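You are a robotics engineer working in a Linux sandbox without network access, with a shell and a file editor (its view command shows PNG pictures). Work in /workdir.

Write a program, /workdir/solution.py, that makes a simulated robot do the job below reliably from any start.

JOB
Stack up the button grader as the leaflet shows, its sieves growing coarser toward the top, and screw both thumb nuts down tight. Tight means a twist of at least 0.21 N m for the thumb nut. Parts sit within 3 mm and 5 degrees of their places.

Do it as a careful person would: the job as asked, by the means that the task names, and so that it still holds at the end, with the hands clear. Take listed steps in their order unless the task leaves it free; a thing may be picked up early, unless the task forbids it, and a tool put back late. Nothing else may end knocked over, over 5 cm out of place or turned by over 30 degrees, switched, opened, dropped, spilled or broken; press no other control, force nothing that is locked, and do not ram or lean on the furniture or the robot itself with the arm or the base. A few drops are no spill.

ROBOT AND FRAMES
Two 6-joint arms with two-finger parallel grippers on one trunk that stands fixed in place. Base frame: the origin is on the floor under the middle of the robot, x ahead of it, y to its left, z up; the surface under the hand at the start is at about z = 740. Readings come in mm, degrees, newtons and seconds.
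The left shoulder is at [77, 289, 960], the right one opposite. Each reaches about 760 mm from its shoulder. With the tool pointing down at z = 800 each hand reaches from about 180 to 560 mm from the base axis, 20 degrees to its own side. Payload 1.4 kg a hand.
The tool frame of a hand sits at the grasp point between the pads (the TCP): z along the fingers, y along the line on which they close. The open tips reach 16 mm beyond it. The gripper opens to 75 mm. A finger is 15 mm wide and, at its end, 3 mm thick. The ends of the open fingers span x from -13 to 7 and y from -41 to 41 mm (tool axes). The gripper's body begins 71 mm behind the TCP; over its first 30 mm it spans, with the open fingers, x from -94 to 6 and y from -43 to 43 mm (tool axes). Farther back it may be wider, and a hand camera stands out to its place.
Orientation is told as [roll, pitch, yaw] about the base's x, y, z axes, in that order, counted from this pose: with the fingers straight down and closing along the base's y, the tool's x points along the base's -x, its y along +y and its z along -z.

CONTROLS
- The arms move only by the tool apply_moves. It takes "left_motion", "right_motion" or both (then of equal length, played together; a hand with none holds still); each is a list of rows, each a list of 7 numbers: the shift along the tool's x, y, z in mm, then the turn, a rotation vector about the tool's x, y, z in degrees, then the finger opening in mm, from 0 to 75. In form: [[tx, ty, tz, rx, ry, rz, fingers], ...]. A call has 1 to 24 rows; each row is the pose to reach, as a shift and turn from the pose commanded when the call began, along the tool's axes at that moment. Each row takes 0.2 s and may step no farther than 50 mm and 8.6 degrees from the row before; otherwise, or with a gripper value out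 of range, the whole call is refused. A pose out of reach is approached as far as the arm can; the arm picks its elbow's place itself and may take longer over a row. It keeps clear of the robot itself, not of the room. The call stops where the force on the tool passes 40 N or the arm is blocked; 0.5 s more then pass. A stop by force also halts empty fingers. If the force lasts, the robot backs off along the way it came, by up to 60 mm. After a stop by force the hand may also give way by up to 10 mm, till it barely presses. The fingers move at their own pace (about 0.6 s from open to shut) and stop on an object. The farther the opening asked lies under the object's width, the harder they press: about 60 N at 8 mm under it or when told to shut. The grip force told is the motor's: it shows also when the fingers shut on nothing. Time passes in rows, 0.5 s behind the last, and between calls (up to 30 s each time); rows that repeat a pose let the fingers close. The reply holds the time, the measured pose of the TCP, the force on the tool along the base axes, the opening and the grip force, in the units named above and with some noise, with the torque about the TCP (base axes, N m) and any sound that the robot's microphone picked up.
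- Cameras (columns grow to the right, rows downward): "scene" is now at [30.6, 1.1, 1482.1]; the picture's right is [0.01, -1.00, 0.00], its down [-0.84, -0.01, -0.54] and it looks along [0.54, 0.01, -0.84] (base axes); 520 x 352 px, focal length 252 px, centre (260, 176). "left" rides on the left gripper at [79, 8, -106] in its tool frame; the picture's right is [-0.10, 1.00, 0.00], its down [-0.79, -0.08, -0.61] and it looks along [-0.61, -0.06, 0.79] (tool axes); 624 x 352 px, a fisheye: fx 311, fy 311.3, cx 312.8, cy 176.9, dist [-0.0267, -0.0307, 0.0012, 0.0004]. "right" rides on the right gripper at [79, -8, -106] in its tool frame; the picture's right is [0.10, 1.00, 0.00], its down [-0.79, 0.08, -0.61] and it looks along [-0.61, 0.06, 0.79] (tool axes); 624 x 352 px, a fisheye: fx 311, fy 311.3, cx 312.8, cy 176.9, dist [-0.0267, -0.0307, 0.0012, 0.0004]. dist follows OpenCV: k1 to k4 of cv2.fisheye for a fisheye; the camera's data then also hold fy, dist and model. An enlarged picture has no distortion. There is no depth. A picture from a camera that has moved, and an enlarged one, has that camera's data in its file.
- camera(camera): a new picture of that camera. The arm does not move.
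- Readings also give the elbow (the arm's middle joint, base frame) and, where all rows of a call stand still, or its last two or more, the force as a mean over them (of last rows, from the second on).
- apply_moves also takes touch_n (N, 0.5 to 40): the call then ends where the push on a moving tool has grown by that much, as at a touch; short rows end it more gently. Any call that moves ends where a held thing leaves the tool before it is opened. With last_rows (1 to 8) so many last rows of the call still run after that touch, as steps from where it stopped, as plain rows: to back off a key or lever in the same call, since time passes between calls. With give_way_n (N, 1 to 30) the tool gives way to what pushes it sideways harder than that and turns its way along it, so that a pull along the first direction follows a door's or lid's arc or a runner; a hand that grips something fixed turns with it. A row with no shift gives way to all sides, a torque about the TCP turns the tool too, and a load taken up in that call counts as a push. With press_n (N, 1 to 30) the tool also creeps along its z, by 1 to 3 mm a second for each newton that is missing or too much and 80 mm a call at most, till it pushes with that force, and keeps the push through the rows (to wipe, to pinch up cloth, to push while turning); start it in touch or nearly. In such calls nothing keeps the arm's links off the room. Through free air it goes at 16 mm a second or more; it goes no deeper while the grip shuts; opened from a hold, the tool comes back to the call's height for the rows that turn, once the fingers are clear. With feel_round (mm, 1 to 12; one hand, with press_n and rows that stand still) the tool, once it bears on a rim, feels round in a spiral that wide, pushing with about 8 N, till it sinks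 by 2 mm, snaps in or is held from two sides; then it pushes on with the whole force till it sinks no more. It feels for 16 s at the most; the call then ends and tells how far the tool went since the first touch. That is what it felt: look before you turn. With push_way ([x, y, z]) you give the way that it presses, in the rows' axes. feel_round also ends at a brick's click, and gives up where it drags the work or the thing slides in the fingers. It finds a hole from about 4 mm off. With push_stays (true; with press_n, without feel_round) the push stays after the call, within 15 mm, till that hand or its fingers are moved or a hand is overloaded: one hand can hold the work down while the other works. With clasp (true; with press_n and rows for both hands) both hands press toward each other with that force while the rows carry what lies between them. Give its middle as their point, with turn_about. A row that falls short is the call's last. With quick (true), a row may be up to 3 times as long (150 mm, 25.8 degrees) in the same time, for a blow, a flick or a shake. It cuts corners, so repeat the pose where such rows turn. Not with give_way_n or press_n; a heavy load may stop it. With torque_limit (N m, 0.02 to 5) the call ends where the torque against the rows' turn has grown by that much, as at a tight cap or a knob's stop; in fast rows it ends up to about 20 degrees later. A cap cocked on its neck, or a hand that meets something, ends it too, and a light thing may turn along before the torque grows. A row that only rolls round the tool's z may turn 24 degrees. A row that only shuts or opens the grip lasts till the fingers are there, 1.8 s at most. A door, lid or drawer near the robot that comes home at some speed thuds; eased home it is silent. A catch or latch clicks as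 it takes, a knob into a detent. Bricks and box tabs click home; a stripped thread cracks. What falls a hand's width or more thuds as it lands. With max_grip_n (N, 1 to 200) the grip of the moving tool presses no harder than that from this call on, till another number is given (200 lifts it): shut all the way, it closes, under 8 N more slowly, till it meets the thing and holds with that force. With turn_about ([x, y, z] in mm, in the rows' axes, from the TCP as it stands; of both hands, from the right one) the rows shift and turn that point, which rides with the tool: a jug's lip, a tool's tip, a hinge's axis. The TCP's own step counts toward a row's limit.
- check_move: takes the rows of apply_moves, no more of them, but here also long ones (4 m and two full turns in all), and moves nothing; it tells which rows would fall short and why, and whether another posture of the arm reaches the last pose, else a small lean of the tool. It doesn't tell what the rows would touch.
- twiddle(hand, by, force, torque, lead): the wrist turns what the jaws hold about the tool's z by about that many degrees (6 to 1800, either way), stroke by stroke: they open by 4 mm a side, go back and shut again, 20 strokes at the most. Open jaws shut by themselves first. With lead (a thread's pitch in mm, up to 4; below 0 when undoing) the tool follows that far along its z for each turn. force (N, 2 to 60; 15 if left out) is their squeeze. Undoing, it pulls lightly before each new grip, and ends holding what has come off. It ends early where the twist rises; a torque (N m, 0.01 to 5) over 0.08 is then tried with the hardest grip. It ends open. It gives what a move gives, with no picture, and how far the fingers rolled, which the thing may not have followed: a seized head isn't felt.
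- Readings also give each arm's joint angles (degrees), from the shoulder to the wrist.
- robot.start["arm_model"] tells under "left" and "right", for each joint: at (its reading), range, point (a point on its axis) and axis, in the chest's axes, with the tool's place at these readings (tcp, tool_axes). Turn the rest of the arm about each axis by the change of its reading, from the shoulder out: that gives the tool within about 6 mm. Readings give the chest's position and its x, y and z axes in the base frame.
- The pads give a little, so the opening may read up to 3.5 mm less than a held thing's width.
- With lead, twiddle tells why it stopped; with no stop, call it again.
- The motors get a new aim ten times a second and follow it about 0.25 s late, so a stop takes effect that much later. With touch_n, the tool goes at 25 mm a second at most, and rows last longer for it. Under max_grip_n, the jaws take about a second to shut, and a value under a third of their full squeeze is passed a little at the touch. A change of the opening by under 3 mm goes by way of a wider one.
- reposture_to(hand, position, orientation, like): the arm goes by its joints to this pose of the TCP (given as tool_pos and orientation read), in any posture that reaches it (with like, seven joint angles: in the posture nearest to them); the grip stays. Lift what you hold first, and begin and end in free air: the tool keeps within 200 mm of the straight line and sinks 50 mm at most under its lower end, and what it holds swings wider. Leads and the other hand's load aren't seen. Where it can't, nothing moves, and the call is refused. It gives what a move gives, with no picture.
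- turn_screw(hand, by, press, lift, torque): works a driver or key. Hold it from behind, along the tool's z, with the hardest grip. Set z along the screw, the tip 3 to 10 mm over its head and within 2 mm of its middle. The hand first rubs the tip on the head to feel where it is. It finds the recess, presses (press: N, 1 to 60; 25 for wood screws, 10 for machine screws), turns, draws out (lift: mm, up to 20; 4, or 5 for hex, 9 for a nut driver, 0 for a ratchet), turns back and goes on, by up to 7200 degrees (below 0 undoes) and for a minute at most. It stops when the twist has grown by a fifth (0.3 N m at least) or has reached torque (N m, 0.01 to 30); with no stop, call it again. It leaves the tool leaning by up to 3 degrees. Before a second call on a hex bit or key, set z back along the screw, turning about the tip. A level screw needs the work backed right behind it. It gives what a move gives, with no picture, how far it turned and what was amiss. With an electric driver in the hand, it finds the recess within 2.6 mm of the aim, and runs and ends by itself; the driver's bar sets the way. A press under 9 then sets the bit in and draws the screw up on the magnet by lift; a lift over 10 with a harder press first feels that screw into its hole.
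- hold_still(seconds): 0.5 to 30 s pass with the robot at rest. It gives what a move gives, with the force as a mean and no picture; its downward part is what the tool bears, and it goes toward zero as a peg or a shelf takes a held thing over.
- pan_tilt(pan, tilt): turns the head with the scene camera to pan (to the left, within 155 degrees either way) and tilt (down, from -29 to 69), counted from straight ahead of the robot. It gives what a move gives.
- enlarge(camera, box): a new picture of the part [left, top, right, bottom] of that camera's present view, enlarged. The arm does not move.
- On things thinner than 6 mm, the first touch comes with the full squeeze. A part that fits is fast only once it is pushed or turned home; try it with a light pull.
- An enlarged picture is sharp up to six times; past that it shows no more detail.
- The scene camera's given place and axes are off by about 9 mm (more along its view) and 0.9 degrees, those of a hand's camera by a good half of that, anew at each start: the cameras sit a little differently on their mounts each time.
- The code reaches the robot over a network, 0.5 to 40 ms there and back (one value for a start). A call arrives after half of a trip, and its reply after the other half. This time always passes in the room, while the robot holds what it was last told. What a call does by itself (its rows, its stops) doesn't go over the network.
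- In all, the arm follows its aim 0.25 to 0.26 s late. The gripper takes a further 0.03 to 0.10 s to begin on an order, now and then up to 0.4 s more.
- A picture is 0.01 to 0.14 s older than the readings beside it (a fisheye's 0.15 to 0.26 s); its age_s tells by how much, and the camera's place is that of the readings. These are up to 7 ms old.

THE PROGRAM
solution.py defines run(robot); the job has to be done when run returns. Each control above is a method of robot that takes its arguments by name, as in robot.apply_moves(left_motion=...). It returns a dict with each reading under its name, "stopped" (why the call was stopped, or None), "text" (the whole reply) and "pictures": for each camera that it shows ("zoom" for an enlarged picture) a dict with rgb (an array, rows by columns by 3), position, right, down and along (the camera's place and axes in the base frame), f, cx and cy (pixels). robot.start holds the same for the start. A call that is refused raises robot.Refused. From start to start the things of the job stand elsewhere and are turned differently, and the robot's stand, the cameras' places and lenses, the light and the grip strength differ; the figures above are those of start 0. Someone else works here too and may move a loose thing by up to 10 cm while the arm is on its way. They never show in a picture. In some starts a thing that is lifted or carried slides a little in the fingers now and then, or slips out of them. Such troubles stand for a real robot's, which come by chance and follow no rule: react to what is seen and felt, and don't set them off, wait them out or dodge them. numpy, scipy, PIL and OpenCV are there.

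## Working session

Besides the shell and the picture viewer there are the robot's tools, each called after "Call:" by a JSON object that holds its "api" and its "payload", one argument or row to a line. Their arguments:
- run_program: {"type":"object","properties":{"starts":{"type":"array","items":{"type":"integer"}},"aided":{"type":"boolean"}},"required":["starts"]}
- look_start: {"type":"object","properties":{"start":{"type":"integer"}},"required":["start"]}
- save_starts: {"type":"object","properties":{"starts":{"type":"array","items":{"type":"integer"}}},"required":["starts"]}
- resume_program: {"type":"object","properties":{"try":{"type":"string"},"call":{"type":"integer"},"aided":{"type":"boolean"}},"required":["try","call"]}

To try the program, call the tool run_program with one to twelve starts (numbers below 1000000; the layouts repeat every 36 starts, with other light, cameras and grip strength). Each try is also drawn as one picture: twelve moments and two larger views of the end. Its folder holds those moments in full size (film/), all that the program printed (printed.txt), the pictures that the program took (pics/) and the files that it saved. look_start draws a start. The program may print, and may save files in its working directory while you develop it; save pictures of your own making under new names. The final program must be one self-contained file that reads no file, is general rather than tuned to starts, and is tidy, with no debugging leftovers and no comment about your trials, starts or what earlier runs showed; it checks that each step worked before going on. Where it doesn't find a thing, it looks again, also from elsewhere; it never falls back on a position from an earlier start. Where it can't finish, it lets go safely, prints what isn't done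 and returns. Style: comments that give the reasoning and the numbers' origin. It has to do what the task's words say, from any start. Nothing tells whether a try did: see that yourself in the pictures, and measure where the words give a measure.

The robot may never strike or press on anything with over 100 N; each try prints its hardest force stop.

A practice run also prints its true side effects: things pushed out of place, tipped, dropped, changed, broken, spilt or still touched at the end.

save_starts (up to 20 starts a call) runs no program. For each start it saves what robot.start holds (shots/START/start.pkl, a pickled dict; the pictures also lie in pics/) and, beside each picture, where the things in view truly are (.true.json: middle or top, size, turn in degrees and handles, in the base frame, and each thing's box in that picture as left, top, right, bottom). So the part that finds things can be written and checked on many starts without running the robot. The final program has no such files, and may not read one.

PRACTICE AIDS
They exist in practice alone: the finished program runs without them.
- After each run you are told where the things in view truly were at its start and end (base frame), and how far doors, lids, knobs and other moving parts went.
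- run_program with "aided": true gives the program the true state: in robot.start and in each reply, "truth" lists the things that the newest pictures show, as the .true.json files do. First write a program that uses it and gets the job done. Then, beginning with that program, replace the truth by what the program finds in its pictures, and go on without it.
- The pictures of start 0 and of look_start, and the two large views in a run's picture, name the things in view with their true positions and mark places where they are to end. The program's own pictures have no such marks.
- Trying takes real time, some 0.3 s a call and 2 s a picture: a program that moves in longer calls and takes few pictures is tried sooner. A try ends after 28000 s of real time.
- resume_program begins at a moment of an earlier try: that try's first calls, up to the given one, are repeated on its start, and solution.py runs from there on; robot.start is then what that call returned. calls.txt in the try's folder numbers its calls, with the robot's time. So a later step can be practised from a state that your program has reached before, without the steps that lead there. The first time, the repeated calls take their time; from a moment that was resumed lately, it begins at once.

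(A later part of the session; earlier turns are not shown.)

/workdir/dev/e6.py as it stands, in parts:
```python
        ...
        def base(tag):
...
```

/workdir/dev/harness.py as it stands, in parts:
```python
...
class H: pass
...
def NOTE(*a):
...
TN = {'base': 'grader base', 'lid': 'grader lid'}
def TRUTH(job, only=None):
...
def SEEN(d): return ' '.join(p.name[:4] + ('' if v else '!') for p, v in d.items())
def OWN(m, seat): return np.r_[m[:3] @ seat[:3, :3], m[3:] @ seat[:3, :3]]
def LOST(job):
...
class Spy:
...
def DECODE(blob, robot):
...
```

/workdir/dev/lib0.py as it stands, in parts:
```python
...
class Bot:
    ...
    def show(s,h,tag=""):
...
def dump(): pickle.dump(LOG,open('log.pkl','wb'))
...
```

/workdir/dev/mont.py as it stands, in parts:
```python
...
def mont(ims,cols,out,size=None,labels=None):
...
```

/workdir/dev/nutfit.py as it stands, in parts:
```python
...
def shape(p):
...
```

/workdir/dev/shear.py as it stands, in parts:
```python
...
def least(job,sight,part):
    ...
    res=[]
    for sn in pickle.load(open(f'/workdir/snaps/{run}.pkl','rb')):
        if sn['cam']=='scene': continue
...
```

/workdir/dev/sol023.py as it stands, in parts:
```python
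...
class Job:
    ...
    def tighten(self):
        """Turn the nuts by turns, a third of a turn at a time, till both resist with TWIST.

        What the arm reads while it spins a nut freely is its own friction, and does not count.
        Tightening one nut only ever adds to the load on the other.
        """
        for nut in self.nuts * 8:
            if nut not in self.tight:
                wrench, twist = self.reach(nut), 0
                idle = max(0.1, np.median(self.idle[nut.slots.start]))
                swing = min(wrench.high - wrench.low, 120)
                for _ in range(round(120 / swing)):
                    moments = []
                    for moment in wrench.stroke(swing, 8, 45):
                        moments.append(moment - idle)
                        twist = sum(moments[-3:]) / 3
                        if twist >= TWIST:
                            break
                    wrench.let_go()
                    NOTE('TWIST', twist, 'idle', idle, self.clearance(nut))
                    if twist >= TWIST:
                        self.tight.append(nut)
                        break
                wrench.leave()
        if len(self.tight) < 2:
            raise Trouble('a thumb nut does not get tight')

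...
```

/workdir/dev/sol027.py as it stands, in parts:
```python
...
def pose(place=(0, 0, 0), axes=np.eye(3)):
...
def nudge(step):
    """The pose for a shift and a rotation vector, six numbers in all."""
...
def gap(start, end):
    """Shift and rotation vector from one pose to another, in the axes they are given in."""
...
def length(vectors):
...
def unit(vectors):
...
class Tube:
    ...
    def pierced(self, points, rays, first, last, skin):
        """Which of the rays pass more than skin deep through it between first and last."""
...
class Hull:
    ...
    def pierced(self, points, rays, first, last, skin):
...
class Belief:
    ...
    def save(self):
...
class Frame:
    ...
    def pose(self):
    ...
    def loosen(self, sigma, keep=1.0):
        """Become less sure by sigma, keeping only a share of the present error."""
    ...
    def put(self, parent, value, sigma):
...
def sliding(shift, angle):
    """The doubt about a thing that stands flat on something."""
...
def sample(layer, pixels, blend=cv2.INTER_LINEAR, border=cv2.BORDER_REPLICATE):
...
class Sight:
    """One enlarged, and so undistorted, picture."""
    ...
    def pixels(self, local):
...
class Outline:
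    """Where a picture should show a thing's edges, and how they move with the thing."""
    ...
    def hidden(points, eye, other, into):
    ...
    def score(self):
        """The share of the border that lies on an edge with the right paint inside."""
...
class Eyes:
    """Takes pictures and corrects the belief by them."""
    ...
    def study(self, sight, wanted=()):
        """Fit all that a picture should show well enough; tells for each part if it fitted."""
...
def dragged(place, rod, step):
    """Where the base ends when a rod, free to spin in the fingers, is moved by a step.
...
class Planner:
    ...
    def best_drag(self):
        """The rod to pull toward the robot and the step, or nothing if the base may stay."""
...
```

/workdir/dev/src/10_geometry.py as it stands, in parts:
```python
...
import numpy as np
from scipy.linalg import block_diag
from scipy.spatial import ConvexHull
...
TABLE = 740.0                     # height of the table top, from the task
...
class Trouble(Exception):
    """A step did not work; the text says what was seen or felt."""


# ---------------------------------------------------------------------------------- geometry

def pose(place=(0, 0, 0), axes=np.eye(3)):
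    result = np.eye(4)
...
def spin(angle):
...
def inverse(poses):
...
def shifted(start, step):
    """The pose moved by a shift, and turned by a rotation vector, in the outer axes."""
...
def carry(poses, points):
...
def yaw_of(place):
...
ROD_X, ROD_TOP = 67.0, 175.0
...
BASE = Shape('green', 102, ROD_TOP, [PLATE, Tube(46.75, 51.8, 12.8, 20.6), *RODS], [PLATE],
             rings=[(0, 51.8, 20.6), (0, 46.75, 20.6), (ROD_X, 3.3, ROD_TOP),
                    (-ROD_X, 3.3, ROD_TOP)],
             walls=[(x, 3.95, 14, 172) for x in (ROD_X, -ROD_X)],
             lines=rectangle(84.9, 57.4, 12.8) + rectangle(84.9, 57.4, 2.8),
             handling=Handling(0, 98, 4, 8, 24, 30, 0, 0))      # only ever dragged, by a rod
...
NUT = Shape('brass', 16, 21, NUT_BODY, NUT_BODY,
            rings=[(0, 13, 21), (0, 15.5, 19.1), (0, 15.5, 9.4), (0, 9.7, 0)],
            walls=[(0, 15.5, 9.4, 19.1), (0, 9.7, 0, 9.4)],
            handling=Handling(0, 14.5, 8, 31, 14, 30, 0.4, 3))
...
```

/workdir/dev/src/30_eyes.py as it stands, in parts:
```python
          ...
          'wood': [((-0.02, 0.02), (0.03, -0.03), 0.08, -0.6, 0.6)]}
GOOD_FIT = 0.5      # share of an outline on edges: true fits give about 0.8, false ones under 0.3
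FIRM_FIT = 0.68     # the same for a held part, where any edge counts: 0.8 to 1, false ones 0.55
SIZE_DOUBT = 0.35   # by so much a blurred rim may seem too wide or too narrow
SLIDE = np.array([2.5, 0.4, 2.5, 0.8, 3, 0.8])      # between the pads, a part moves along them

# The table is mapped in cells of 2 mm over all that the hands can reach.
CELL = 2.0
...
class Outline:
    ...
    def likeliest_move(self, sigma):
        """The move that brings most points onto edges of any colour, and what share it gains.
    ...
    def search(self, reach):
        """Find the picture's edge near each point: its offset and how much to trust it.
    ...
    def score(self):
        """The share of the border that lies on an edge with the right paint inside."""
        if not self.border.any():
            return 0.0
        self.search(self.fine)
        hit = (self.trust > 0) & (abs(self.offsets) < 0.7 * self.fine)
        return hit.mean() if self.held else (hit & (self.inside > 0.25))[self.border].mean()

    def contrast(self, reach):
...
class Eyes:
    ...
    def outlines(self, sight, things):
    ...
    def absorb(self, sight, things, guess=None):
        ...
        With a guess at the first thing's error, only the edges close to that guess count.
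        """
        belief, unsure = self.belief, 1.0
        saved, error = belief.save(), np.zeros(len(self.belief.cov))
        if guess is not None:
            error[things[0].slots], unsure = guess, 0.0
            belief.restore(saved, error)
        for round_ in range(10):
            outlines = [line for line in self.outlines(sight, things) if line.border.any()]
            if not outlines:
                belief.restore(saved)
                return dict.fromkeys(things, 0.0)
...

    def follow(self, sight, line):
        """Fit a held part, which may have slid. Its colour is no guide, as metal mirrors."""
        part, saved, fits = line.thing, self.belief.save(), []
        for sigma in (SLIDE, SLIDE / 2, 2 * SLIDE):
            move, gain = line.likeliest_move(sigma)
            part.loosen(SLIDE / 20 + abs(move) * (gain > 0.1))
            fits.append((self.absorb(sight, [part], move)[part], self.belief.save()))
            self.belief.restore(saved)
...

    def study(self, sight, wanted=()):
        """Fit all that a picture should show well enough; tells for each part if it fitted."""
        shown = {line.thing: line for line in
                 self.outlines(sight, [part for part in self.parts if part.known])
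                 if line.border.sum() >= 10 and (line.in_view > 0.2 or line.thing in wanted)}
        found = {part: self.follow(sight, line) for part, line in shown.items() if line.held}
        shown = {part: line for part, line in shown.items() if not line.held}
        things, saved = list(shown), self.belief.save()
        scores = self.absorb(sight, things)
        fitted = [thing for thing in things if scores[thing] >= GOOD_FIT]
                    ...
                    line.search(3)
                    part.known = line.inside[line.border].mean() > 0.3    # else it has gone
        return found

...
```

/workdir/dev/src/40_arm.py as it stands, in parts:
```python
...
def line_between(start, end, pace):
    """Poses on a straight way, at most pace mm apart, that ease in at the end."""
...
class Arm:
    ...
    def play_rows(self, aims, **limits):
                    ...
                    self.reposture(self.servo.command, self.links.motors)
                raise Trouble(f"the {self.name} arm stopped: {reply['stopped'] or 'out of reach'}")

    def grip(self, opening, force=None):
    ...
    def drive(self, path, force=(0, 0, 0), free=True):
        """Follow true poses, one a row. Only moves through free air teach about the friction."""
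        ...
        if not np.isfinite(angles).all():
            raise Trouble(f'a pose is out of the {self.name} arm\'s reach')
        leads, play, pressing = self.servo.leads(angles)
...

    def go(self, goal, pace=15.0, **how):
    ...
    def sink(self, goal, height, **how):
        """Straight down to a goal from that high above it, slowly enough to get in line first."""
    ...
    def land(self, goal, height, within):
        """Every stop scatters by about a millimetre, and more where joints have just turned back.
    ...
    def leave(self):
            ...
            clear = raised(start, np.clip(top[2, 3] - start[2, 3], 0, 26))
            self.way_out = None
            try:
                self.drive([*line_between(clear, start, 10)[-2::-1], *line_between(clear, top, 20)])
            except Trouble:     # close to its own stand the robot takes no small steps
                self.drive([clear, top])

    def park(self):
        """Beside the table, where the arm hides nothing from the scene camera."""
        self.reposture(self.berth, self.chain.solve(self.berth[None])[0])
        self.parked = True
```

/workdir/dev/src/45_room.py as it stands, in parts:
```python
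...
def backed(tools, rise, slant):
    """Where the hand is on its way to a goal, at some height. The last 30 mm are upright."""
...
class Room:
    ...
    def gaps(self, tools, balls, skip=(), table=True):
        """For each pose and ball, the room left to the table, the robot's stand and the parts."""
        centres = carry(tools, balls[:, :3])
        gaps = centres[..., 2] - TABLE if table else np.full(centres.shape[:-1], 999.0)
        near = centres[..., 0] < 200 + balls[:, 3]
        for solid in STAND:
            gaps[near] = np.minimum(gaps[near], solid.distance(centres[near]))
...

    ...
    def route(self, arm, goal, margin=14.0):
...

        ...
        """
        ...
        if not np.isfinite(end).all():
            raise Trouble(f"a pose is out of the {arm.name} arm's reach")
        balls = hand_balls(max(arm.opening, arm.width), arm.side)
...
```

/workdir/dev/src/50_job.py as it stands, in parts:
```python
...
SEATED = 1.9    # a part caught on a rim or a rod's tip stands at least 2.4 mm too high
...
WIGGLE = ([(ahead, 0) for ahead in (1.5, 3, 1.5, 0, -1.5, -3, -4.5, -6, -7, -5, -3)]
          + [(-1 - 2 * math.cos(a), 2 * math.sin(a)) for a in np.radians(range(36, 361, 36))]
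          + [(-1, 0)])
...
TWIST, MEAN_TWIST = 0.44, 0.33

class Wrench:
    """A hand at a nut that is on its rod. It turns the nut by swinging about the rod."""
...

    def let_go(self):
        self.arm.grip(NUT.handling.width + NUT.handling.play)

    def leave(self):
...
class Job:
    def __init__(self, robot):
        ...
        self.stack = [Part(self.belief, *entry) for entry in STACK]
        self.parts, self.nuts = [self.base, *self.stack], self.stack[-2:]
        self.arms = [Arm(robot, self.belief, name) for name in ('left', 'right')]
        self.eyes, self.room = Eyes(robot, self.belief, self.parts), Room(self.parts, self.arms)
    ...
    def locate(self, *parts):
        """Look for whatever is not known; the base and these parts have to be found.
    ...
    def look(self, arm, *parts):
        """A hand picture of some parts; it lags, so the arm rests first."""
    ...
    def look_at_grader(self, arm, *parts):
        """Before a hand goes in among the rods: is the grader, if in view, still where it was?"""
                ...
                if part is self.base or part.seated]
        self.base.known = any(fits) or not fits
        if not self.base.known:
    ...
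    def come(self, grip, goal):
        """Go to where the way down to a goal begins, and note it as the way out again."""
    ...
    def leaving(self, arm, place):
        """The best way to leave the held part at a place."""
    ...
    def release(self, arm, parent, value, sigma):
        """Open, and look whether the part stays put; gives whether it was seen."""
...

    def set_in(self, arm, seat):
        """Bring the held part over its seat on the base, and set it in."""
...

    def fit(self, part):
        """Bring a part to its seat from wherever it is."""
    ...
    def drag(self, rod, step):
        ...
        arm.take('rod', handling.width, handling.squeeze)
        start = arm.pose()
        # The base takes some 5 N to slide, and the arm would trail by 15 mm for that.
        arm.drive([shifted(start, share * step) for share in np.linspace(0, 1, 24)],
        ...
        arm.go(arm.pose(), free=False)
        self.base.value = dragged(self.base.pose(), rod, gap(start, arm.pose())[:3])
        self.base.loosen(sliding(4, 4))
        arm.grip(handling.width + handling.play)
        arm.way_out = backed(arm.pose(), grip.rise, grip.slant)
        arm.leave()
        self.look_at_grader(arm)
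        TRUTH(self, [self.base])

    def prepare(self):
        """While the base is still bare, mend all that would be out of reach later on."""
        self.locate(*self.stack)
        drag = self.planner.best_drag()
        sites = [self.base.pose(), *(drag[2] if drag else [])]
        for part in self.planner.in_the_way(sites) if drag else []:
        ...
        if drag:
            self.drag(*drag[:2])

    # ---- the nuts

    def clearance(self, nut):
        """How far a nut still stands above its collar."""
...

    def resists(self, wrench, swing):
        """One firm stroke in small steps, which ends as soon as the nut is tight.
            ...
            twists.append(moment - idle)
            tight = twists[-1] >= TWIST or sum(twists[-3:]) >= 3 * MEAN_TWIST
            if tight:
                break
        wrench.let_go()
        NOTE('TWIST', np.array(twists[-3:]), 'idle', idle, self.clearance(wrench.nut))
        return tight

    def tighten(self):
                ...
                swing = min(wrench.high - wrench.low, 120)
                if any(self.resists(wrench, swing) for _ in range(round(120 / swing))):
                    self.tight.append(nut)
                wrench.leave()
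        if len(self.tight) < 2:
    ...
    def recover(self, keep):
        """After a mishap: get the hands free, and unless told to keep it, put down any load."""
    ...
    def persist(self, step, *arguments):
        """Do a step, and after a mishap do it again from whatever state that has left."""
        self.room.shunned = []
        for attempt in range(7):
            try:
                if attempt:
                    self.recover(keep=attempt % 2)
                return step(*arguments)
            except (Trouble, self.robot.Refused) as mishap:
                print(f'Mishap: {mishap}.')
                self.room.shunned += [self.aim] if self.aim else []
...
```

```bash
cd /workdir/dev; cat /tmp/a.txt; cp -r src src027; python3 - <<'EOF'
import re
p='src/30_eyes.py'; s=open(p).read()
def rep(a,b):
    global s
    assert s.count(a)==1,(s.count(a),a); s=s.replace(a,b)
rep('''SLIDE = np.array([2.5, 0.4, 2.5, 0.8, 3, 0.8])      # between the pads, a part moves along them
''','''SLIDE = np.array([2.5, 0.4, 2.5, 0.8, 3, 0.8])      # between the pads, a part moves along them
NUDGE = sliding(1.5, 1.0)                           # so far the work on it may shift the base
''')
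rep('''        """The share of the border that lies on an edge with the right paint inside."""
        if not self.border.any():
            return 0.0
        self.search(self.fine)
        hit = (self.trust > 0) & (abs(self.offsets) < 0.7 * self.fine)
        return hit.mean() if self.held else (hit & (self.inside > 0.25))[self.border].mean()
''','''        """The share of the outline that lies on edges; less if the paint inside is wrong.

        A bar that has been pushed lengthwise still fits with its long sides. So the share is
        taken for that shift of the thing which the edges vouch for least.
        """
        if not len(self.pixels):
            return 0.0
        self.search(self.fine)
        hit = (self.trust > 0) & (abs(self.offsets) < 0.7 * self.fine)
        if self.held:
            return hit.mean()
        shifts = self.slopes[:, :2]
        floor = 0.02 * (shifts ** 2).sum() * np.eye(2)      # a shift that hardly shows is no loss
        share = eigvalsh((shifts.T * hit) @ shifts + hit.mean() * floor, shifts.T @ shifts + floor)
        return min(share[0], self.paint() + 0.2)

    def paint(self):
        """After a search: the share of the border that has the right paint inside."""
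        return (self.inside[self.border] > 0.25).mean() if self.border.sum() >= 10 else 1.0
''')
rep('''outlines = [line for line in self.outlines(sight, things) if line.border.any()]''','''outlines = [line for line in self.outlines(sight, things) if len(line.pixels)]''')
rep('''    def follow(self, sight, line):
        """Fit a held part, which may have slid. Its colour is no guide, as metal mirrors."""
        part, saved, fits = line.thing, self.belief.save(), []
        for sigma in (SLIDE, SLIDE / 2, 2 * SLIDE):
            move, gain = line.likeliest_move(sigma)
            part.loosen(SLIDE / 20 + abs(move) * (gain > 0.1))
''','''    def follow(self, sight, line, sigma):
        """Fit a part that may have moved by about sigma, by edges alone, as metal mirrors."""
        part, saved, fits = line.thing, self.belief.save(), []
        for size in (1, 0.5, 2):
            move, gain = line.likeliest_move(size * sigma)
            part.loosen(sigma / 20 + abs(move) * (gain > 0.1))
''')
rep('''        shown = {line.thing: line for line in
                 self.outlines(sight, [part for part in self.parts if part.known])
                 if line.border.sum() >= 10 and (line.in_view > 0.2 or line.thing in wanted)}
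        found = {part: self.follow(sight, line) for part, line in shown.items() if line.held}
        shown = {part: line for part, line in shown.items() if not line.held}
        things, saved = list(shown), self.belief.save()
''','''        found, shown = {}, {}
        for line in self.outlines(sight, [part for part in self.parts if part.known]):
            part, enough = line.thing, line.border.sum() >= 10
            if part.shape is BASE and len(line.pixels) >= 30 and self.follow(sight, line, NUDGE):
                found[part] = True
            elif enough and line.held:
                found[part] = self.follow(sight, line, SLIDE)
            elif enough and (line.in_view > 0.2 or part in wanted):
                shown[part] = line
        things, saved = list(shown), self.belief.save()
''')
rep('''                    part.known = line.inside[line.border].mean() > 0.3    # else it has gone''','''                    part.known = line.paint() > 0.3     # else it has gone''')
open(p,'w').write(s)
p='src/10_geometry.py'; s=open(p).read()
rep('from scipy.linalg import block_diag','from scipy.linalg import block_diag, eigvalsh')
rep('walls=[(x, 3.95, 14, 172)','walls=[(x, 3.78, 14, 172)')
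open(p,'w').write(s)
EOF
grep -n "def sliding" -B3 -A3 src/*.py | head -12
```

```text
027_start39 30 rms [0.9  0.65 0.57 0.62] hit [0.62 0.71 0.79 0.81]
027_start45 32 rms [3.04 3.   2.31 2.14] hit [0.47 0.5  0.71 0.74]
027_start41 30 rms [0.99 0.86 0.67 0.67] hit [0.73 0.77 0.89 0.89]
027_start43 30 rms [1.24 0.92 0.67 0.65] hit [0.7  0.75 0.81 0.82]
027_start47 30 rms [0.9  0.84 0.79 0.81] hit [0.76 0.8  0.85 0.83]
027_start51 34 rms [1.11 1.01 0.86 0.89] hit [0.63 0.7  0.79 0.81]
src/20_belief.py-62-    return np.array([shift] * 3 + [angle] * 3, float)
src/20_belief.py-63-
src/20_belief.py-64-
src/20_belief.py:65:def sliding(shift, angle):
src/20_belief.py-66-    """The doubt about a thing that stands flat on something."""
src/20_belief.py-67-    return np.array([shift, shift, 0.05, 0.03, 0.03, angle])
src/20_belief.py-68-
```

```bash
cd /workdir/dev; cat > scores3.py <<'EOF'
# new code on old snaps: false alarms and false accepts
import sys,pickle,zlib,numpy as np, solnew as S
S.Eyes.absorb=S._absorb; S.NOTE=lambda *a:None
class R: start=None; Refused=Exception
rng=np.random.default_rng(0)
for run in sys.argv[1:]:
    out=[]
    for sn in pickle.load(open(f'/workdir/snaps/{run}.pkl','rb')):
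        def load():
            j=S.DECODE(pickle.loads(zlib.decompress(sn['job'])),S.Spy(R))
            cam=j.scene if sn['cam']=='scene' else [a.camera for a in j.arms if a.name==sn['cam']][0]
            for p in j.stack[:6]:
                if p.seated: p.loosen(S.sliding(.8,0))
            return j,S.Sight(sn['picture'],cam)
        j,sight=load(); wanted=[j.parts[k] for k in sn['wanted']]
        found=j.eyes.study(sight,wanted)
        true={j.parts.index(p):p.pose() for p in found}
        fits=[v for p,v in found.items() if p is j.base or p.seated]
        for p in j.parts:
            if p in found or p in wanted:
                l=j.eyes.outlines(sight,[p])[0]
                kind='held' if isinstance(p.parent,S.Gripper) else 'seated' if p.seated else 'table' if p.parent is None else 'other'
                out.append((sn['pic'],p.name,kind,p in wanted,'T',found.get(p),l.score(),len(l.pixels),any(fits) or not fits))
        for k in sn['wanted'][:1]:
            if j.parts[k].parent is not None or not found.get(j.parts[k]): continue
            for rep in range(2):
                j2,s2=load(); p=j2.parts[k]; a=rng.uniform(0,6.3); d=rng.choice([10,16,25,40,70])
                if p.shape in (S.BAR,S.BASE) and rep%2: a=rng.choice([0,np.pi])+rng.normal()*.1
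                p.value=p.value@S.nudge([d*np.cos(a),d*np.sin(a),0,0,0,rng.normal()*3*rng.integers(2)])
                f=j2.eyes.study(s2,[j2.parts[q] for q in sn['wanted']])
                g=S.gap(true[k],p.pose()); e=max(S.length(g[:3]),abs(g[5])*1.2 if p.shape in (S.BAR,S.BASE) else 0)
                fits=[v for q,v in f.items() if q is j2.base or q.seated]
                out.append((sn['pic'],p.name,'table',True,'S',f.get(p),j2.eyes.outlines(s2,[p])[0].score(),e,any(fits) or not fits,d,sum(q.seated for q in j2.stack)))
    pickle.dump(out,open(f'/workdir/snaps/s3_{run}.pkl','wb')); print(run,len(out),flush=True)
EOF
cat src/*.py harness.py > solnew.py; export OMP_NUM_THREADS=1 OPENBLAS_NUM_THREADS=1; (python3 scores3.py 027_start39 027_start45 027_start41 027_start43 027_start47 027_start51 > /tmp/scA.txt 2>&1 &); (python3 scores3.py 027_start52 027_start40 027_start42 027_start44 027_start49 027_start55 > /tmp/scB.txt 2>&1 &); sleep 20; cat /tmp/scA.txt /tmp/scB.txt
```

```text
(no output)
```

```bash
cd /workdir/dev; python3 - <<'EOF'
def rep(a,b):
    global s
    assert s.count(a)==1,(s.count(a),a); s=s.replace(a,b)
p='src/10_geometry.py'; s=open(p).read()
rep('''    """A step did not work; the text says what was seen or felt."""
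''','''    """A step did not work; the text says what was seen or felt."""


class OutOfReach(Trouble):
    """An arm cannot take a pose."""
''')
open(p,'w').write(s)

p='src/40_arm.py'; s=open(p).read()
rep('''                raise Trouble(f"the {self.name} arm stopped: {reply['stopped'] or 'out of reach'}")
''','''                if reply['stopped']:
                    raise Trouble(f"the {self.name} arm stopped: {reply['stopped']}")
                raise OutOfReach(f'the {self.name} arm fell short of a pose')
''')
rep('''            raise Trouble(f'a pose is out of the {self.name} arm\\'s reach')''','''            raise OutOfReach(f"a pose is out of the {self.name} arm's reach")''')
rep('''            self.way_out = None
            try:
                self.drive([*line_between(clear, start, 10)[-2::-1], *line_between(clear, top, 20)])
            except Trouble:     # close to its own stand the robot takes no small steps
                self.drive([clear, top])
''','''            try:
                self.drive([*line_between(clear, start, 10)[-2::-1], *line_between(clear, top, 20)])
            except OutOfReach:      # close to its own stand the robot takes no small steps
                self.way_out = None
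                self.drive([clear, top])
            self.way_out = None
''')
open(p,'w').write(s)

p='src/45_room.py'; s=open(p).read()
rep('''        centres = carry(tools, balls[:, :3])
        cell =''','''        centres = carry(tools, balls[:, :3])
        if not self.base.known:     # its rods may stand anywhere
            return centres[..., 2] - TABLE - ROD_TOP - balls[:, 3]
        cell =''')
rep('''            raise Trouble(f"a pose is out of the {arm.name} arm's reach")''','''            raise OutOfReach(f"a pose is out of the {arm.name} arm's reach")''')
open(p,'w').write(s)

p='src/50_job.py'; s=open(p).read()
rep('''class Wrench:''','''class Seating:
    """A hand with a part over its seat. Offsets are (ahead, aside, up) as the hand faces."""

    def __init__(self, arm, base, seat):
        self.arm, self.part, self.base, self.seat = arm, arm.held, base, seat

    def goal(self, *offset):
        return self.base.pose() @ self.seat @ pose(offset) @ inverse(self.part.value)

    def miss(self):
        return (inverse(self.base.pose() @ self.seat) @ self.part.pose())[:3, 3]

    def ease(self, aside, up):
        """Lower the part to some height over its seat; tells whether it got there."""
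        self.arm.sink(self.goal(-0.5, aside, up), max(self.miss()[2] - up - 2, 1), free=False)
        NOTE('down', up, self.miss(), self.arm.reply[self.arm.name + '_wrist_force'])
        if self.miss()[2] > up + 2.6:
            self.arm.drive([self.goal(x, aside + y, up - 1) for x, y in WIGGLE], free=False)
            NOTE('wiggled', self.miss(), self.arm.reply[self.arm.name + '_wrist_force'])
        return self.miss()[2] < up + 1.5 + SEATED

    def lower(self, aside):
        """Home by 10 mm at a time, so that a part that has caught is never pushed hard."""
        entry = self.part.shape.handling.entry
        steps = np.linspace(-1.5, entry - 5, math.ceil((entry - 3.5) / 10) + 1)[::-1]
        return all(self.ease(aside * (up == steps[0]), up) for up in steps)


class Wrench:''')
rep('''    def let_go(self):
        self.arm.grip(''','''    def let_go(self):
        self.arm.grip(''')
rep('''        self.parts, self.nuts = [self.base, *self.stack], self.stack[-2:]
''','''        self.parts, self.tiers, self.nuts = [self.base, *self.stack], self.stack[:6], self.stack[-2:]
''')
a=s.index('    def set_in(self, arm, seat):'); b=s.index('    def fit(self, part):')
s=s[:a]+'''    def look_at_stack(self, arm, *parts):
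        """After a touch: each tier has play in the one below, so they may all have shifted."""
        for tier in self.tiers:
            if tier.seated:
                tier.loosen(sliding(0.7, 0), keep=0.7)
        return self.look(arm, *parts)

    def enter(self, seating, below):
        """Line the held part up by two looks and lower it; if it catches, try a little aside."""
        arm, part, entry = seating.arm, seating.part, seating.part.shape.handling.entry
        for aside in (0, 0, 1.5, -1.5):
            arm.go(seating.goal(0, 0, entry + 20))
            seen = self.look(arm, part, below)
            NOTE('seen', SEEN(seen), seating.miss()); TRUTH(self, [self.base, part, below])
            arm.land(seating.goal(0, aside, entry + 6), 12, 1.3)
            seen = self.look(arm, part, below)
            NOTE('seen', SEEN(seen), seating.miss()); TRUTH(self, [self.base, part, below])
            lowered = seating.lower(aside)
            self.look_at_stack(arm, part, below)
            NOTE('down seen', seating.miss()); TRUTH(self, [self.base, part, below])
            if lowered and seating.miss()[2] < SEATED:
                return
        raise Trouble(f'the {part.name} does not go into its seat')

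    def straighten(self, seating, below):
        """Pressing a tier home shears the stack by the play of all its joints, up to 4 mm.

        So the tier is eased off its seat again, and with it the stack is drawn back upright.
        """
        aim = np.zeros(2)
        for _ in range(4):
            if length(seating.miss()[:2]) > 1.2:
                aim -= seating.miss()[:2] / 2
                seating.arm.go(seating.goal(*aim, 0.7), free=False)
                self.look_at_stack(seating.arm, seating.part, below)
                NOTE('straightened', aim, seating.miss()); TRUTH(self, [self.base, seating.part, below])

    def set_in(self, arm, seat):
        """Bring the held part over its seat on the base, set it in and leave it there."""
        part, grip = arm.held, self.leaving(arm, self.base.pose() @ seat)
        NOTE('place heading', grip.heading, grip.cost)
        if grip.arm is None:
            raise Trouble(f'the {part.name} cannot be seated as it is held')
        seat = seat @ spin(grip.heading - yaw_of(self.base.pose() @ seat))
        seating = Seating(arm, self.base, seat)
        below = max((other for other in self.stack if other.seated), default=self.base,
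                    key=lambda other: other.level - length(other.value[:2, 3] - seat[:2, 3]))
        self.come(grip, seating.goal(0, 0, 0))
        self.look_at_grader(arm, part)
        self.enter(seating, below)
        if part in self.tiers:
            self.straighten(seating, below)
        play = [1, 1, 0] if part in self.tiers else 0       # the rods centre all other parts
        seen = self.release(arm, self.base, seat @ pose(play * seating.miss()),
                            [0.6, 0.6, 1.0, 1.2, 1.2, 0.5])
        miss = seating.miss()
        NOTE('SEATED', part.name, miss, OFFSETS(self))
        # A nut is fast on its thread by now; whether it comes down is watched later on.
        if seen and part.shape is not NUT and (miss[2] > SEATED + 0.5 or length(miss[:2]) > 2.5):
            raise Trouble(f'the {part.name} does not sit right')
        part.put(self.base, seat @ pose(play * miss),
                 [0.4, 0.4, 0.4 if part.shape is NUT else 0.1, 0.1, 0.1, 0.3])
        part.seated = True

'''+s[b:]
rep('''        self.base.value = dragged(self.base.pose(), rod, gap(start, arm.pose())[:3])
        self.base.loosen(sliding(4, 4))
        arm.grip(handling.width + handling.play)
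        arm.way_out = backed(arm.pose(), grip.rise, grip.slant)
        arm.leave()
        self.look_at_grader(arm)
        TRUTH(self, [self.base])
''','''        arm.way_out = backed(arm.pose(), grip.rise, grip.slant)
        arm.grip(handling.width + handling.play)
        arm.leave()
''')
rep('''        start = arm.pose()
        # The base takes''','''        start, self.base.known = arm.pose(), False
        # The base takes''')
rep('''        self.locate(*self.stack)
        drag = self.planner.best_drag()
''','''        self.locate(*self.stack)
        drag = self.planner.best_drag() if drags else None
''')
rep('''    def prepare(self):''','''    def prepare(self, drags=2):''')
rep('''            self.drag(*drag[:2])
''','''            self.drag(*drag[:2])
            self.prepare(drags - 1)
''')
rep('''            tight = twists[-1] >= TWIST or sum(twists[-3:]) >= 3 * MEAN_TWIST
            if tight:
                break
        wrench.let_go()
        NOTE('TWIST', np.array(twists[-3:]), 'idle', idle, self.clearance(wrench.nut))
        return tight
''','''            if twists[-1] >= TWIST or sum(twists[-3:]) >= 3 * MEAN_TWIST:
                self.tight.append(wrench.nut)
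                break
        wrench.arm.go(wrench.arm.pose(), free=False)    # the wrist has wound up by some degrees
        wrench.let_go()
        NOTE('TWIST', np.array(twists[-3:]), 'idle', idle, self.clearance(wrench.nut))
''')
rep('''    def resists(self, wrench, swing):''','''    def wring(self, wrench, swing):''')
rep('''                if any(self.resists(wrench, swing) for _ in range(round(120 / swing))):
                    self.tight.append(nut)
''','''                for _ in range(round(120 / swing)):
                    if nut not in self.tight:
                        self.wring(wrench, swing)
''')
rep('''                if attempt:
                    self.recover(keep=attempt % 2)
''','''                if attempt:
                    self.recover(keep=attempt % 2)
                if attempt in (2, 5):
                    self.base.known = False
''')
rep('''        """Do a step, and after a mishap do it again from whatever state that has left."""
''','''        """Do a step, and after a mishap do it again from whatever state that has left.

        If mishaps go on, the part is taken anew, and the base is measured anew.
        """
''')
open(p,'w').write(s)

p='harness.py'; s=open(p).read()
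rep('def OWN(','''def OFFSETS(job):
    T = {t['name']: np.array(t['centre'][:2]) for t in H.truth or []}
    return ' '.join(f"{p.name[:2]}{T[TN.get(p.name, p.name)] - T['grader base']}" for p in job.tiers if p.parent is job.base and TN.get(p.name, p.name) in T and 'grader base' in T)
def OWN(''')
open(p,'w').write(s)
EOF
cat /tmp/scA.txt /tmp/scB.txt; grep -n "def find" -A14 src/30_eyes.py | tail -15
```

```text
426:    def find(self, part, sights):
427-        """Try the likely places of a part, each in a close picture of its own."""
428-        saved = self.belief.save()
429-        for place in self.candidates(part, sights):
430-            if place[:3, 0] @ part.pose()[:3, 0] < 0:       # keep the base's two rods apart
431-                place = place @ spin(180)
432-            part.put(None, place, sliding(6, 6))
433-            sight = self.shoot(sights[0].camera, self.around([part], 25))
434-            if self.absorb(sight, [part])[part] >= GOOD_FIT:
435-                part.known = True
436-                return
437-            self.belief.restore(saved)
438-
439-
440-def footprint(part, place=None, points=GRID, spread=False):
```

```bash
cd /workdir/dev; cat > scores4.py <<'EOF'
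import glob,pickle,numpy as np
np.set_printoptions(precision=2,suppress=True,linewidth=200)
D=[(f[-6:-4],)+r for f in sorted(glob.glob('/workdir/snaps/s3_027*.pkl')) for r in pickle.load(open(f,'rb'))]
grp=lambda n:'sieve' if 'sieve' in n else n
for g in ['base','catch pan','sieve','lid','clamp bar','collar','thumb nut']:
    T=[r for r in D if grp(r[2])==g and r[3]=='table' and r[5]=='T' and r[4]]
    print(g,len(T),'score q',np.quantile([r[7] for r in T],[.02,.1,.5]),'not found:',[(r[0],r[1],r[6],round(r[7],2),r[8],'' if r[9] else 'ALARM') for r in T if not r[6] and (g!='base' or not r[9])], 'nf',sum(r[6]==False for r in T),'none',sum(r[6] is None for r in T))
    F=[r for r in D if grp(r[2])==g and r[5]=='S']
    print('    shifted',len(F),'right',sum(bool(r[6]) and r[8]<=2.5 for r in F),'rejected',sum(not r[6] for r in F),'wrong',[(r[10],round(r[8]),round(r[7],2)) for r in F if r[6] and r[8]>2.5][:30])
    if g=='base': print('    unnoticed',[(r[10],r[11]) for r in F if r[8]>5 and r[9]])
EOF
sleep 500; cat /tmp/scA.txt /tmp/scB.txt; python3 scores4.py
```

```text
027_start39 647
027_start45 639
027_start41 715
027_start43 626
027_start47 638
027_start52 648
027_start40 659
027_start42 674
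027_start44 696
027_start49 669
base 234 score q [0.   0.29 0.8 ] not found: [('40', 79, None, np.float64(0.23), 9, 'ALARM'), ('43', 34, False, np.float64(0.38), 203, 'ALARM'), ('45', 49, False, np.float64(0.33), 166, 'ALARM'), ('45', 50, False, np.float64(0.44), 178, 'ALARM'), ('45', 51, False, np.float64(0.33), 171, 'ALARM'), ('45', 52, False, np.float64(0.45), 171, 'ALARM'), ('45', 53, False, np.float64(0.36), 171, 'ALARM'), ('45', 54, False, np.float64(0.29), 139, 'ALARM')] nf 7 none 68
    shifted 264 right 152 rejected 94 wrong [(np.int64(40), 40, np.float64(0.51)), (np.int64(70), 37, np.float64(0.64)), (np.int64(16), 4, np.float64(0.69)), (np.int64(16), 3, np.float64(0.67)), (np.int64(40), 20, np.float64(0.5)), (np.int64(10), 15, np.float64(0.74)), (np.int64(10), 9, np.float64(0.67)), (np.int64(10), 7, np.float64(0.65)), (np.int64(40), 39, np.float64(0.63)), (np.int64(40), 40, np.float64(0.63)), (np.int64(70), 65, np.float64(0.53)), (np.int64(16), 5, np.float64(0.73)), (np.int64(10), 10, np.float64(0.6)), (np.int64(16), 9, np.float64(0.81)), (np.int64(10), 4, np.float64(0.87)), (np.int64(16), 14, np.float64(0.63)), (np.int64(40), 37, np.float64(0.53)), (np.int64(40), 40, np.float64(0.35))]
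    unnoticed [(np.int64(40), 2), (np.int64(70), 10), (np.int64(70), 11), (np.int64(70), 11), (np.int64(70), 0), (np.int64(40), 3), (np.int64(40), 11), (np.int64(10), 11), (np.int64(70), 11), (np.int64(70), 11), (np.int64(10), 11), (np.int64(10), 5), (np.int64(40), 3), (np.int64(40), 3), (np.int64(70), 4), (np.int64(25), 0), (np.int64(10), 0), (np.int64(70), 0), (np.int64(40), 0), (np.int64(70), 2), (np.int64(70), 11), (np.int64(70), 11), (np.int64(10), 5), (np.int64(70), 10), (np.int64(25), 11), (np.int64(70), 11), (np.int64(70), 0), (np.int64(16), 5), (np.int64(16), 11), (np.int64(40), 11), (np.int64(25), 11), (np.int64(40), 3), (np.int64(40), 9)]
catch pan 22 score q [0.83 0.84 0.89] not found: [] nf 0 none 0
    shifted 44 right 37 rejected 6 wrong [(np.int64(10), 3, np.float64(0.89))]
sieve 81 score q [0.7  0.79 0.86] not found: [('45', 33, False, np.float64(0.12), 289, '')] nf 1 none 0
    shifted 160 right 131 rejected 25 wrong [(np.int64(25), 3, np.float64(0.7)), (np.int64(16), 3, np.float64(0.81)), (np.int64(16), 3, np.float64(0.79)), (np.int64(70), 3, np.float64(0.92))]
lid 20 score q [0.75 0.79 0.89] not found: [] nf 0 none 0
    shifted 40 right 40 rejected 0 wrong []
clamp bar 27 score q [0.44 0.82 0.98] not found: [('52', 76, False, np.float64(0.05), 179, '')] nf 1 none 0
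    shifted 52 right 28 rejected 16 wrong [(np.int64(25), 13, np.float64(0.53)), (np.int64(16), 3, np.float64(0.99)), (np.int64(40), 39, np.float64(0.64)), (np.int64(70), 73, np.float64(0.58)), (np.int64(70), 71, np.float64(0.53)), (np.int64(70), 71, np.float64(0.58)), (np.int64(70), 70, np.float64(0.62)), (np.int64(40), 73, np.float64(0.66))]
collar 43 score q [0.83 0.86 0.94] not found: [] nf 0 none 0
    shifted 86 right 51 rejected 28 wrong [(np.int64(25), 3, np.float64(1.0)), (np.int64(10), 10, np.float64(0.53)), (np.int64(10), 11, np.float64(0.56)), (np.int64(10), 9, np.float64(0.7)), (np.int64(10), 6, np.float64(1.0)), (np.int64(40), 59, np.float64(0.52)), (np.int64(25), 3, np.float64(0.72))]
thumb nut 44 score q [0.63 0.7  0.78] not found: [] nf 0 none 0
    shifted 88 right 59 rejected 17 wrong [(np.int64(10), 10, np.float64(0.55)), (np.int64(16), 16, np.float64(0.54)), (np.int64(16), 16, np.float64(0.58)), (np.int64(16), 4, np.float64(0.84)), (np.int64(10), 10, np.float64(0.53)), (np.int64(25), 8, np.float64(0.71)), (np.int64(16), 5, np.float64(0.63)), (np.int64(70), 18, np.float64(0.55)), (np.int64(70), 4, np.float64(0.61)), (np.int64(25), 3, np.float64(0.66)), (np.int64(25), 4, np.float64(0.72)), (np.int64(40), 4, np.float64(0.62))]
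```

```bash
cd /workdir/dev; sleep 100; python3 - <<'EOF'
import glob,pickle,numpy as np
from collections import defaultdict
for f in sorted(glob.glob('/workdir/snaps/s3_027*.pkl')):
    D=pickle.load(open(f,'rb')); P=defaultdict(list)
    for r in D:
        if r[4]=='T': P[r[0]].append(r)
    out=[];fr=[]
    for pic,rs in P.items():
        b=[r for r in rs if r[1]=='base' and r[3]]
        if not b: continue
        seated=[r for r in rs if r[2]=='seated' and r[5] is not None]
        fits=[r[5] for r in seated]+([b[0][5]] if b[0][5] is not None else [])
        if not seated: out.append(f'{pic}:{str(b[0][5])[0]}{b[0][6]:.2f}/{b[0][7]}')
        elif np.mean(fits)<.6: fr.append(f'{pic}:{sum(fits)}/{len(fits)}')
    print(f[-6:-4],' '.join(out),'|',' '.join(fr))
EOF
```

```text
39 31:T0.87/76 32:T0.88/194 33:T0.90/194 34:T0.69/163 | 
40 31:T0.66/103 32:T0.78/168 33:T0.83/168 34:T0.69/163 | 79:0/2
41 38:T0.89/125 39:T0.85/158 40:T0.92/151 41:T0.91/130 | 
42 33:T0.72/133 34:T0.82/289 35:T0.82/146 39:T0.75/93 40:T0.52/145 41:T0.81/147 42:T0.52/142 | 
43 31:T0.87/139 32:T0.74/192 33:T0.67/197 34:F0.38/203 | 
44 31:T0.95/152 32:T0.54/184 33:T0.63/175 34:T0.76/147 | 
45 41:T0.95/45 42:T0.58/124 43:T0.95/52 47:T0.73/123 48:T0.60/177 49:F0.33/166 50:F0.44/178 51:F0.33/171 52:F0.45/171 53:F0.36/171 54:F0.29/139 | 
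47 33:T0.94/66 34:T0.74/139 35:T0.94/82 39:T0.80/114 40:T0.77/163 41:T0.91/154 42:T0.79/131 47:T1.00/47 | 
49 28:T0.88/158 29:T0.86/260 30:T0.94/180 34:T0.80/100 35:T0.89/226 36:T0.87/198 37:T0.91/154 | 
51 31:T0.92/134 32:T0.81/176 33:T0.72/165 34:T0.67/135 | 
52 31:T0.68/129 32:T0.88/176 33:T0.72/178 34:T0.58/147 | 55:2/4
55 36:T0.76/93 37:F0.57/154 38:F0.32/150 39:T0.57/148 | 
```

```bash
cd /workdir/dev; python3 - <<'EOF'
def rep(a,b):
    global s
    assert s.count(a)==1,(s.count(a),a); s=s.replace(a,b)
p='src/30_eyes.py'; s=open(p).read()
rep('''            if part.shape is BASE and len(line.pixels) >= 30 and self.follow(sight, line, NUDGE):
                found[part] = True
            elif enough and line.held:
                found[part] = self.follow(sight, line, SLIDE)
            elif enough and (line.in_view > 0.2 or part in wanted):
                shown[part] = line
''','''            if part.shape is BASE and len(line.pixels) >= 30:      # its rods alone will do
                found[part] = self.follow(sight, line, NUDGE)
            if enough and line.held:
                found[part] = self.follow(sight, line, SLIDE)
            elif enough and (line.in_view > 0.2 or part in wanted) and not found.get(part):
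                shown[part] = line
''')
rep('''GOOD_FIT = 0.5      # share of an outline on edges: true fits give about 0.8, false ones under 0.3
FIRM_FIT = 0.68     # the same for a held part, where any edge counts: 0.8 to 1, false ones 0.55''','''GOOD_FIT = 0.6      # share of an outline on edges: true fits give about 0.85, false ones 0.3
FIRM_FIT = 0.68     # the same after a search among all edges, which lifts false ones to 0.55''')
rep('self.paint() + 0.2)','self.paint() + 0.3)')
open(p,'w').write(s)
p='src/50_job.py'; s=open(p).read()
rep('self.base.known = any(fits) or not fits','self.base.known = sum(fits) >= len(fits) / 2')
open(p,'w').write(s)
EOF
cat > show.py <<'EOF'
# show.py run:pic ... : new code on an old snap; overlay after study
import sys,pickle,zlib,numpy as np,cv2, solnew as S
from mont import mont
S.Eyes.absorb=S._absorb; S.NOTE=lambda *a:None
class R: start=None; Refused=Exception
ims=[];lab=[]
for a in sys.argv[1:]:
    run,pic=a.split(':'); sn=[s for s in pickle.load(open(f'/workdir/snaps/{run}.pkl','rb')) if s['pic']==int(pic)][0]
    j=S.DECODE(pickle.loads(zlib.decompress(sn['job'])),S.Spy(R))
    cam=j.scene if sn['cam']=='scene' else [x.camera for x in j.arms if x.name==sn['cam']][0]; sight=S.Sight(sn['picture'],cam)
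    f=j.eyes.study(sight,[j.parts[k] for k in sn['wanted']])
    im=np.clip(sight.image,0,255).astype(np.uint8)[...,::-1].copy(); t=[]
    for l in j.eyes.outlines(sight,list(f)):
        t.append(f'{l.thing.name[:4]}={l.score():.2f}')
        for u,b,tr,o in zip(l.pixels,l.border,l.trust,l.offsets):
            cv2.circle(im,(int(u[0]*16),int(u[1]*16)),20,((0,255,0) if b else (255,255,0)) if tr>0 and abs(o)<.7*l.fine else (0,0,255),-1,cv2.LINE_AA,4)
    print(a,t); ims.append(im); lab.append(a)
mont(ims,3,'/workdir/pics/a.png',620,lab)
EOF
cat src/*.py harness.py > solnew.py; python3 show.py 027_start55:37 027_start55:38 027_start43:34
```

```text
027_start55:37 ['base=0.60', 'catc=0.84', 'teal=0.79', 'clam=1.00', 'thum=0.87']
027_start55:38 ['base=0.32', 'catc=0.83', 'teal=0.72', 'clam=0.99', 'thum=0.87']
027_start43:34 ['base=0.38', 'catc=0.89', 'purp=0.79']
```

View /workdir/pics/a.png

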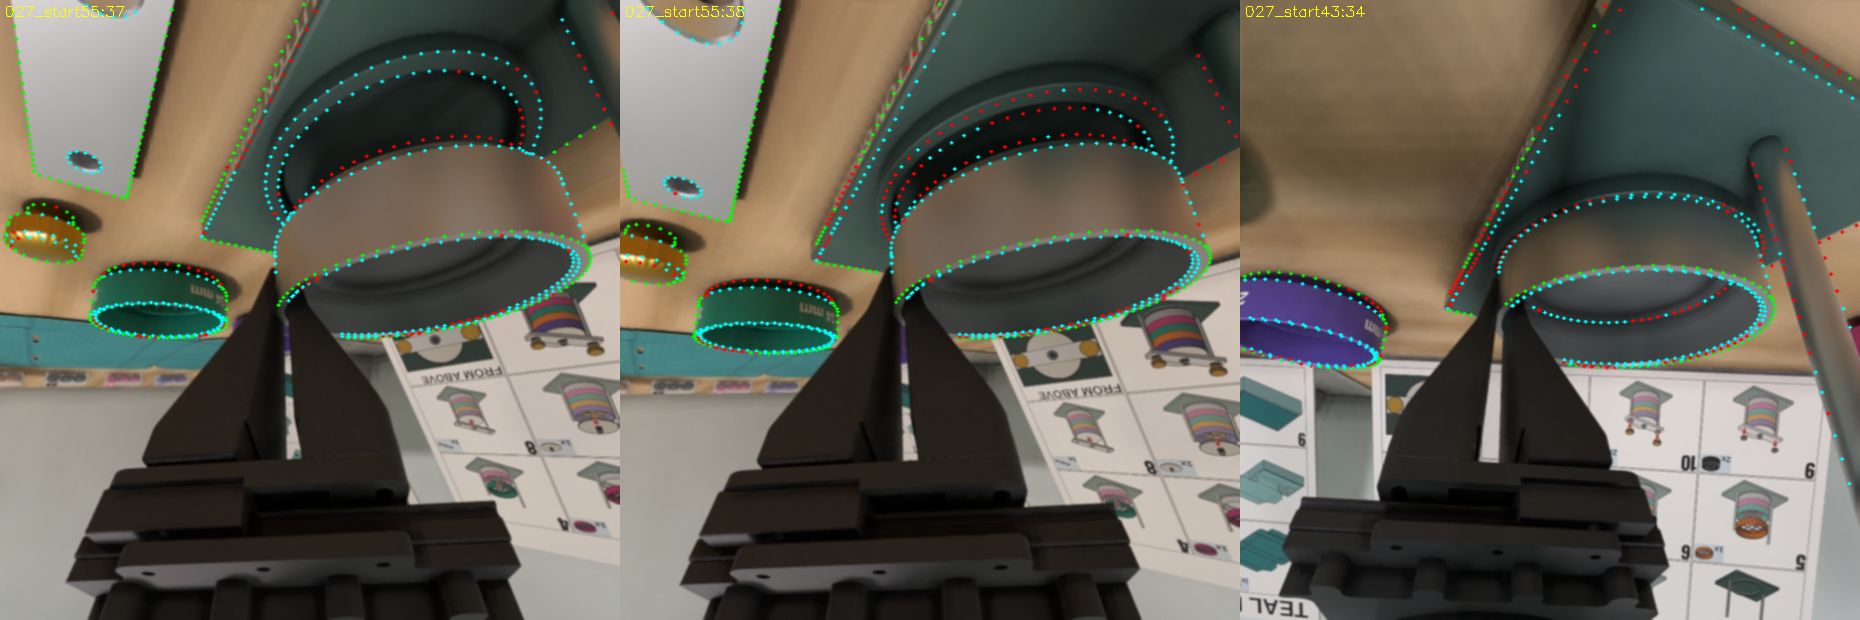

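```bash
cd /workdir/dev; cat > baseedge.py <<'EOF'
import sys,pickle,zlib,numpy as np, solnew as S, cv2
from collections import defaultdict
S.Eyes.absorb=S._absorb; S.NOTE=lambda *a:None
class R: start=None; Refused=Exception
acc=defaultdict(list); offs=np.arange(-4,4.01,.2)
for run in ['027_start%d'%k for k in (39,40,41,43,44,51,52,55,47,49)]:
    for sn in pickle.load(open(f'/workdir/snaps/{run}.pkl','rb')):
        if sn['cam']=='scene' or sn['pic']<22: continue
        j=S.DECODE(pickle.loads(zlib.decompress(sn['job'])),S.Spy(R))
        if j.stack[1].seated: break
        cam=[a.camera for a in j.arms if a.name==sn['cam']][0]; sight=S.Sight(sn['picture'],cam)
        f=j.eyes.study(sight,[j.parts[k] for k in sn['wanted']])
        if not f.get(j.base): continue
        seen=S.inverse(cam.pose())@j.base.pose(); eye=S.inverse(seen)[:3,3]
        scene=[(o,o.pose()) for o in j.parts if o.known]+[(h,h.pose()) for h in j.eyes.grippers]
        def probe(name,P,out):
            # out: horizontal outward direction; offsets are along the perpendicular to ray and edge
            way=np.cross([0,0,1],out); rays=eye-P; side=S.unit(np.cross(way,rays)); side*=np.sign((side*out).sum(1))[:,None]
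            near=(rays*out).sum(1)>0
            keep=~S.pierced(S.BASE.solids,P,rays,0,1,.3)
            for o,pl in scene:
                if o is not j.base: keep&=~S.Outline.hidden(P,eye,o,S.inverse(pl)@j.base.pose())
            loc=S.carry(seen,P[:,None]+offs[None,:,None]*side[:,None]); px=sight.pixels(loc)
            keep&=((px>2)&(px<sight.size-3)).all((1,2))&(loc[...,2].min(1)>30)&(sight.focal/loc[:,20,2]>1.5)&(abs((S.unit(rays)*out).sum(1))>.3)
            if not keep.any(): return
            im=S.sample(sight.image,px[keep]); g=np.linalg.norm(im[:,2:]-im[:,:-2],axis=-1)/.4
            for n,gg in zip(near[keep],g): acc[name+(' near' if n else ' far')].append(gg)
        for z,nm in ((12.8,'top'),(2.8,'bottom')):
            for sx in (1,-1):
                t=np.linspace(-50,50,20); probe(nm,np.c_[84.9*sx+0*t,t,z+0*t],np.tile([sx,0,0],(20,1)))
                t=np.linspace(-78,78,30); probe(nm,np.c_[t,57.4*sx+0*t,z+0*t],np.tile([0,sx,0],(30,1)))
        a=np.radians(np.arange(0,360,6)); u=np.c_[np.cos(a),np.sin(a),0*a]
        for r,z,nm in ((51.8,20.6,'ring out'),(46.75,20.6,'ring in'),(52,14,'ring foot')): probe(nm,u*r+[0,0,z],u)
print(' '*22,' '.join(f'{o:4.1f}' for o in offs[1:-1:2]))
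for k,v in sorted(acc.items()): print(f'{k:16s}{len(v):5d} ',' '.join(f'{x:4.0f}' for x in np.median(v,0)[::2]))
EOF
export OMP_NUM_THREADS=1 OPENBLAS_NUM_THREADS=1; python3 baseedge.py
```

```text
                       -3.8 -3.4 -3.0 -2.6 -2.2 -1.8 -1.4 -1.0 -0.6 -0.2  0.2  0.6  1.0  1.4  1.8  2.2  2.6  3.0  3.4  3.8
bottom near       907     4    3    3    3    4    4    5    7   11   18   19   20   26   25   21   17   15   14   13   12
ring foot near   1022     8    5    5    5    5    6    7    7    7   12   27   22   14    9    8    7    7    6    6    5
ring in far       481     9    9   10   10    9    9   10   11   12   13   13   13   12   10    8    6    7    7    7    7
ring in near      456     3    3    3    3    4    4    3    3    9   24   29   15    4    3    2    3    5   11   15   25
ring out far      154    23   18   14   10    5    2    1    2    3    6   12   18   15    6    3    3    4    3    4    4
ring out near    1112    15   12   10    8    9    8    7   11   31   31   50   13    4    4    5    6    6    7    8   10
top far           931     1    1    1    1    1    2    4   10   30   59   64   33   13    6    4    3    3    4    3    3
top near         1041     2    2    3    4    7   12   11   13   19   23   21   18   11    6    4    3    3    3    4    5
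```

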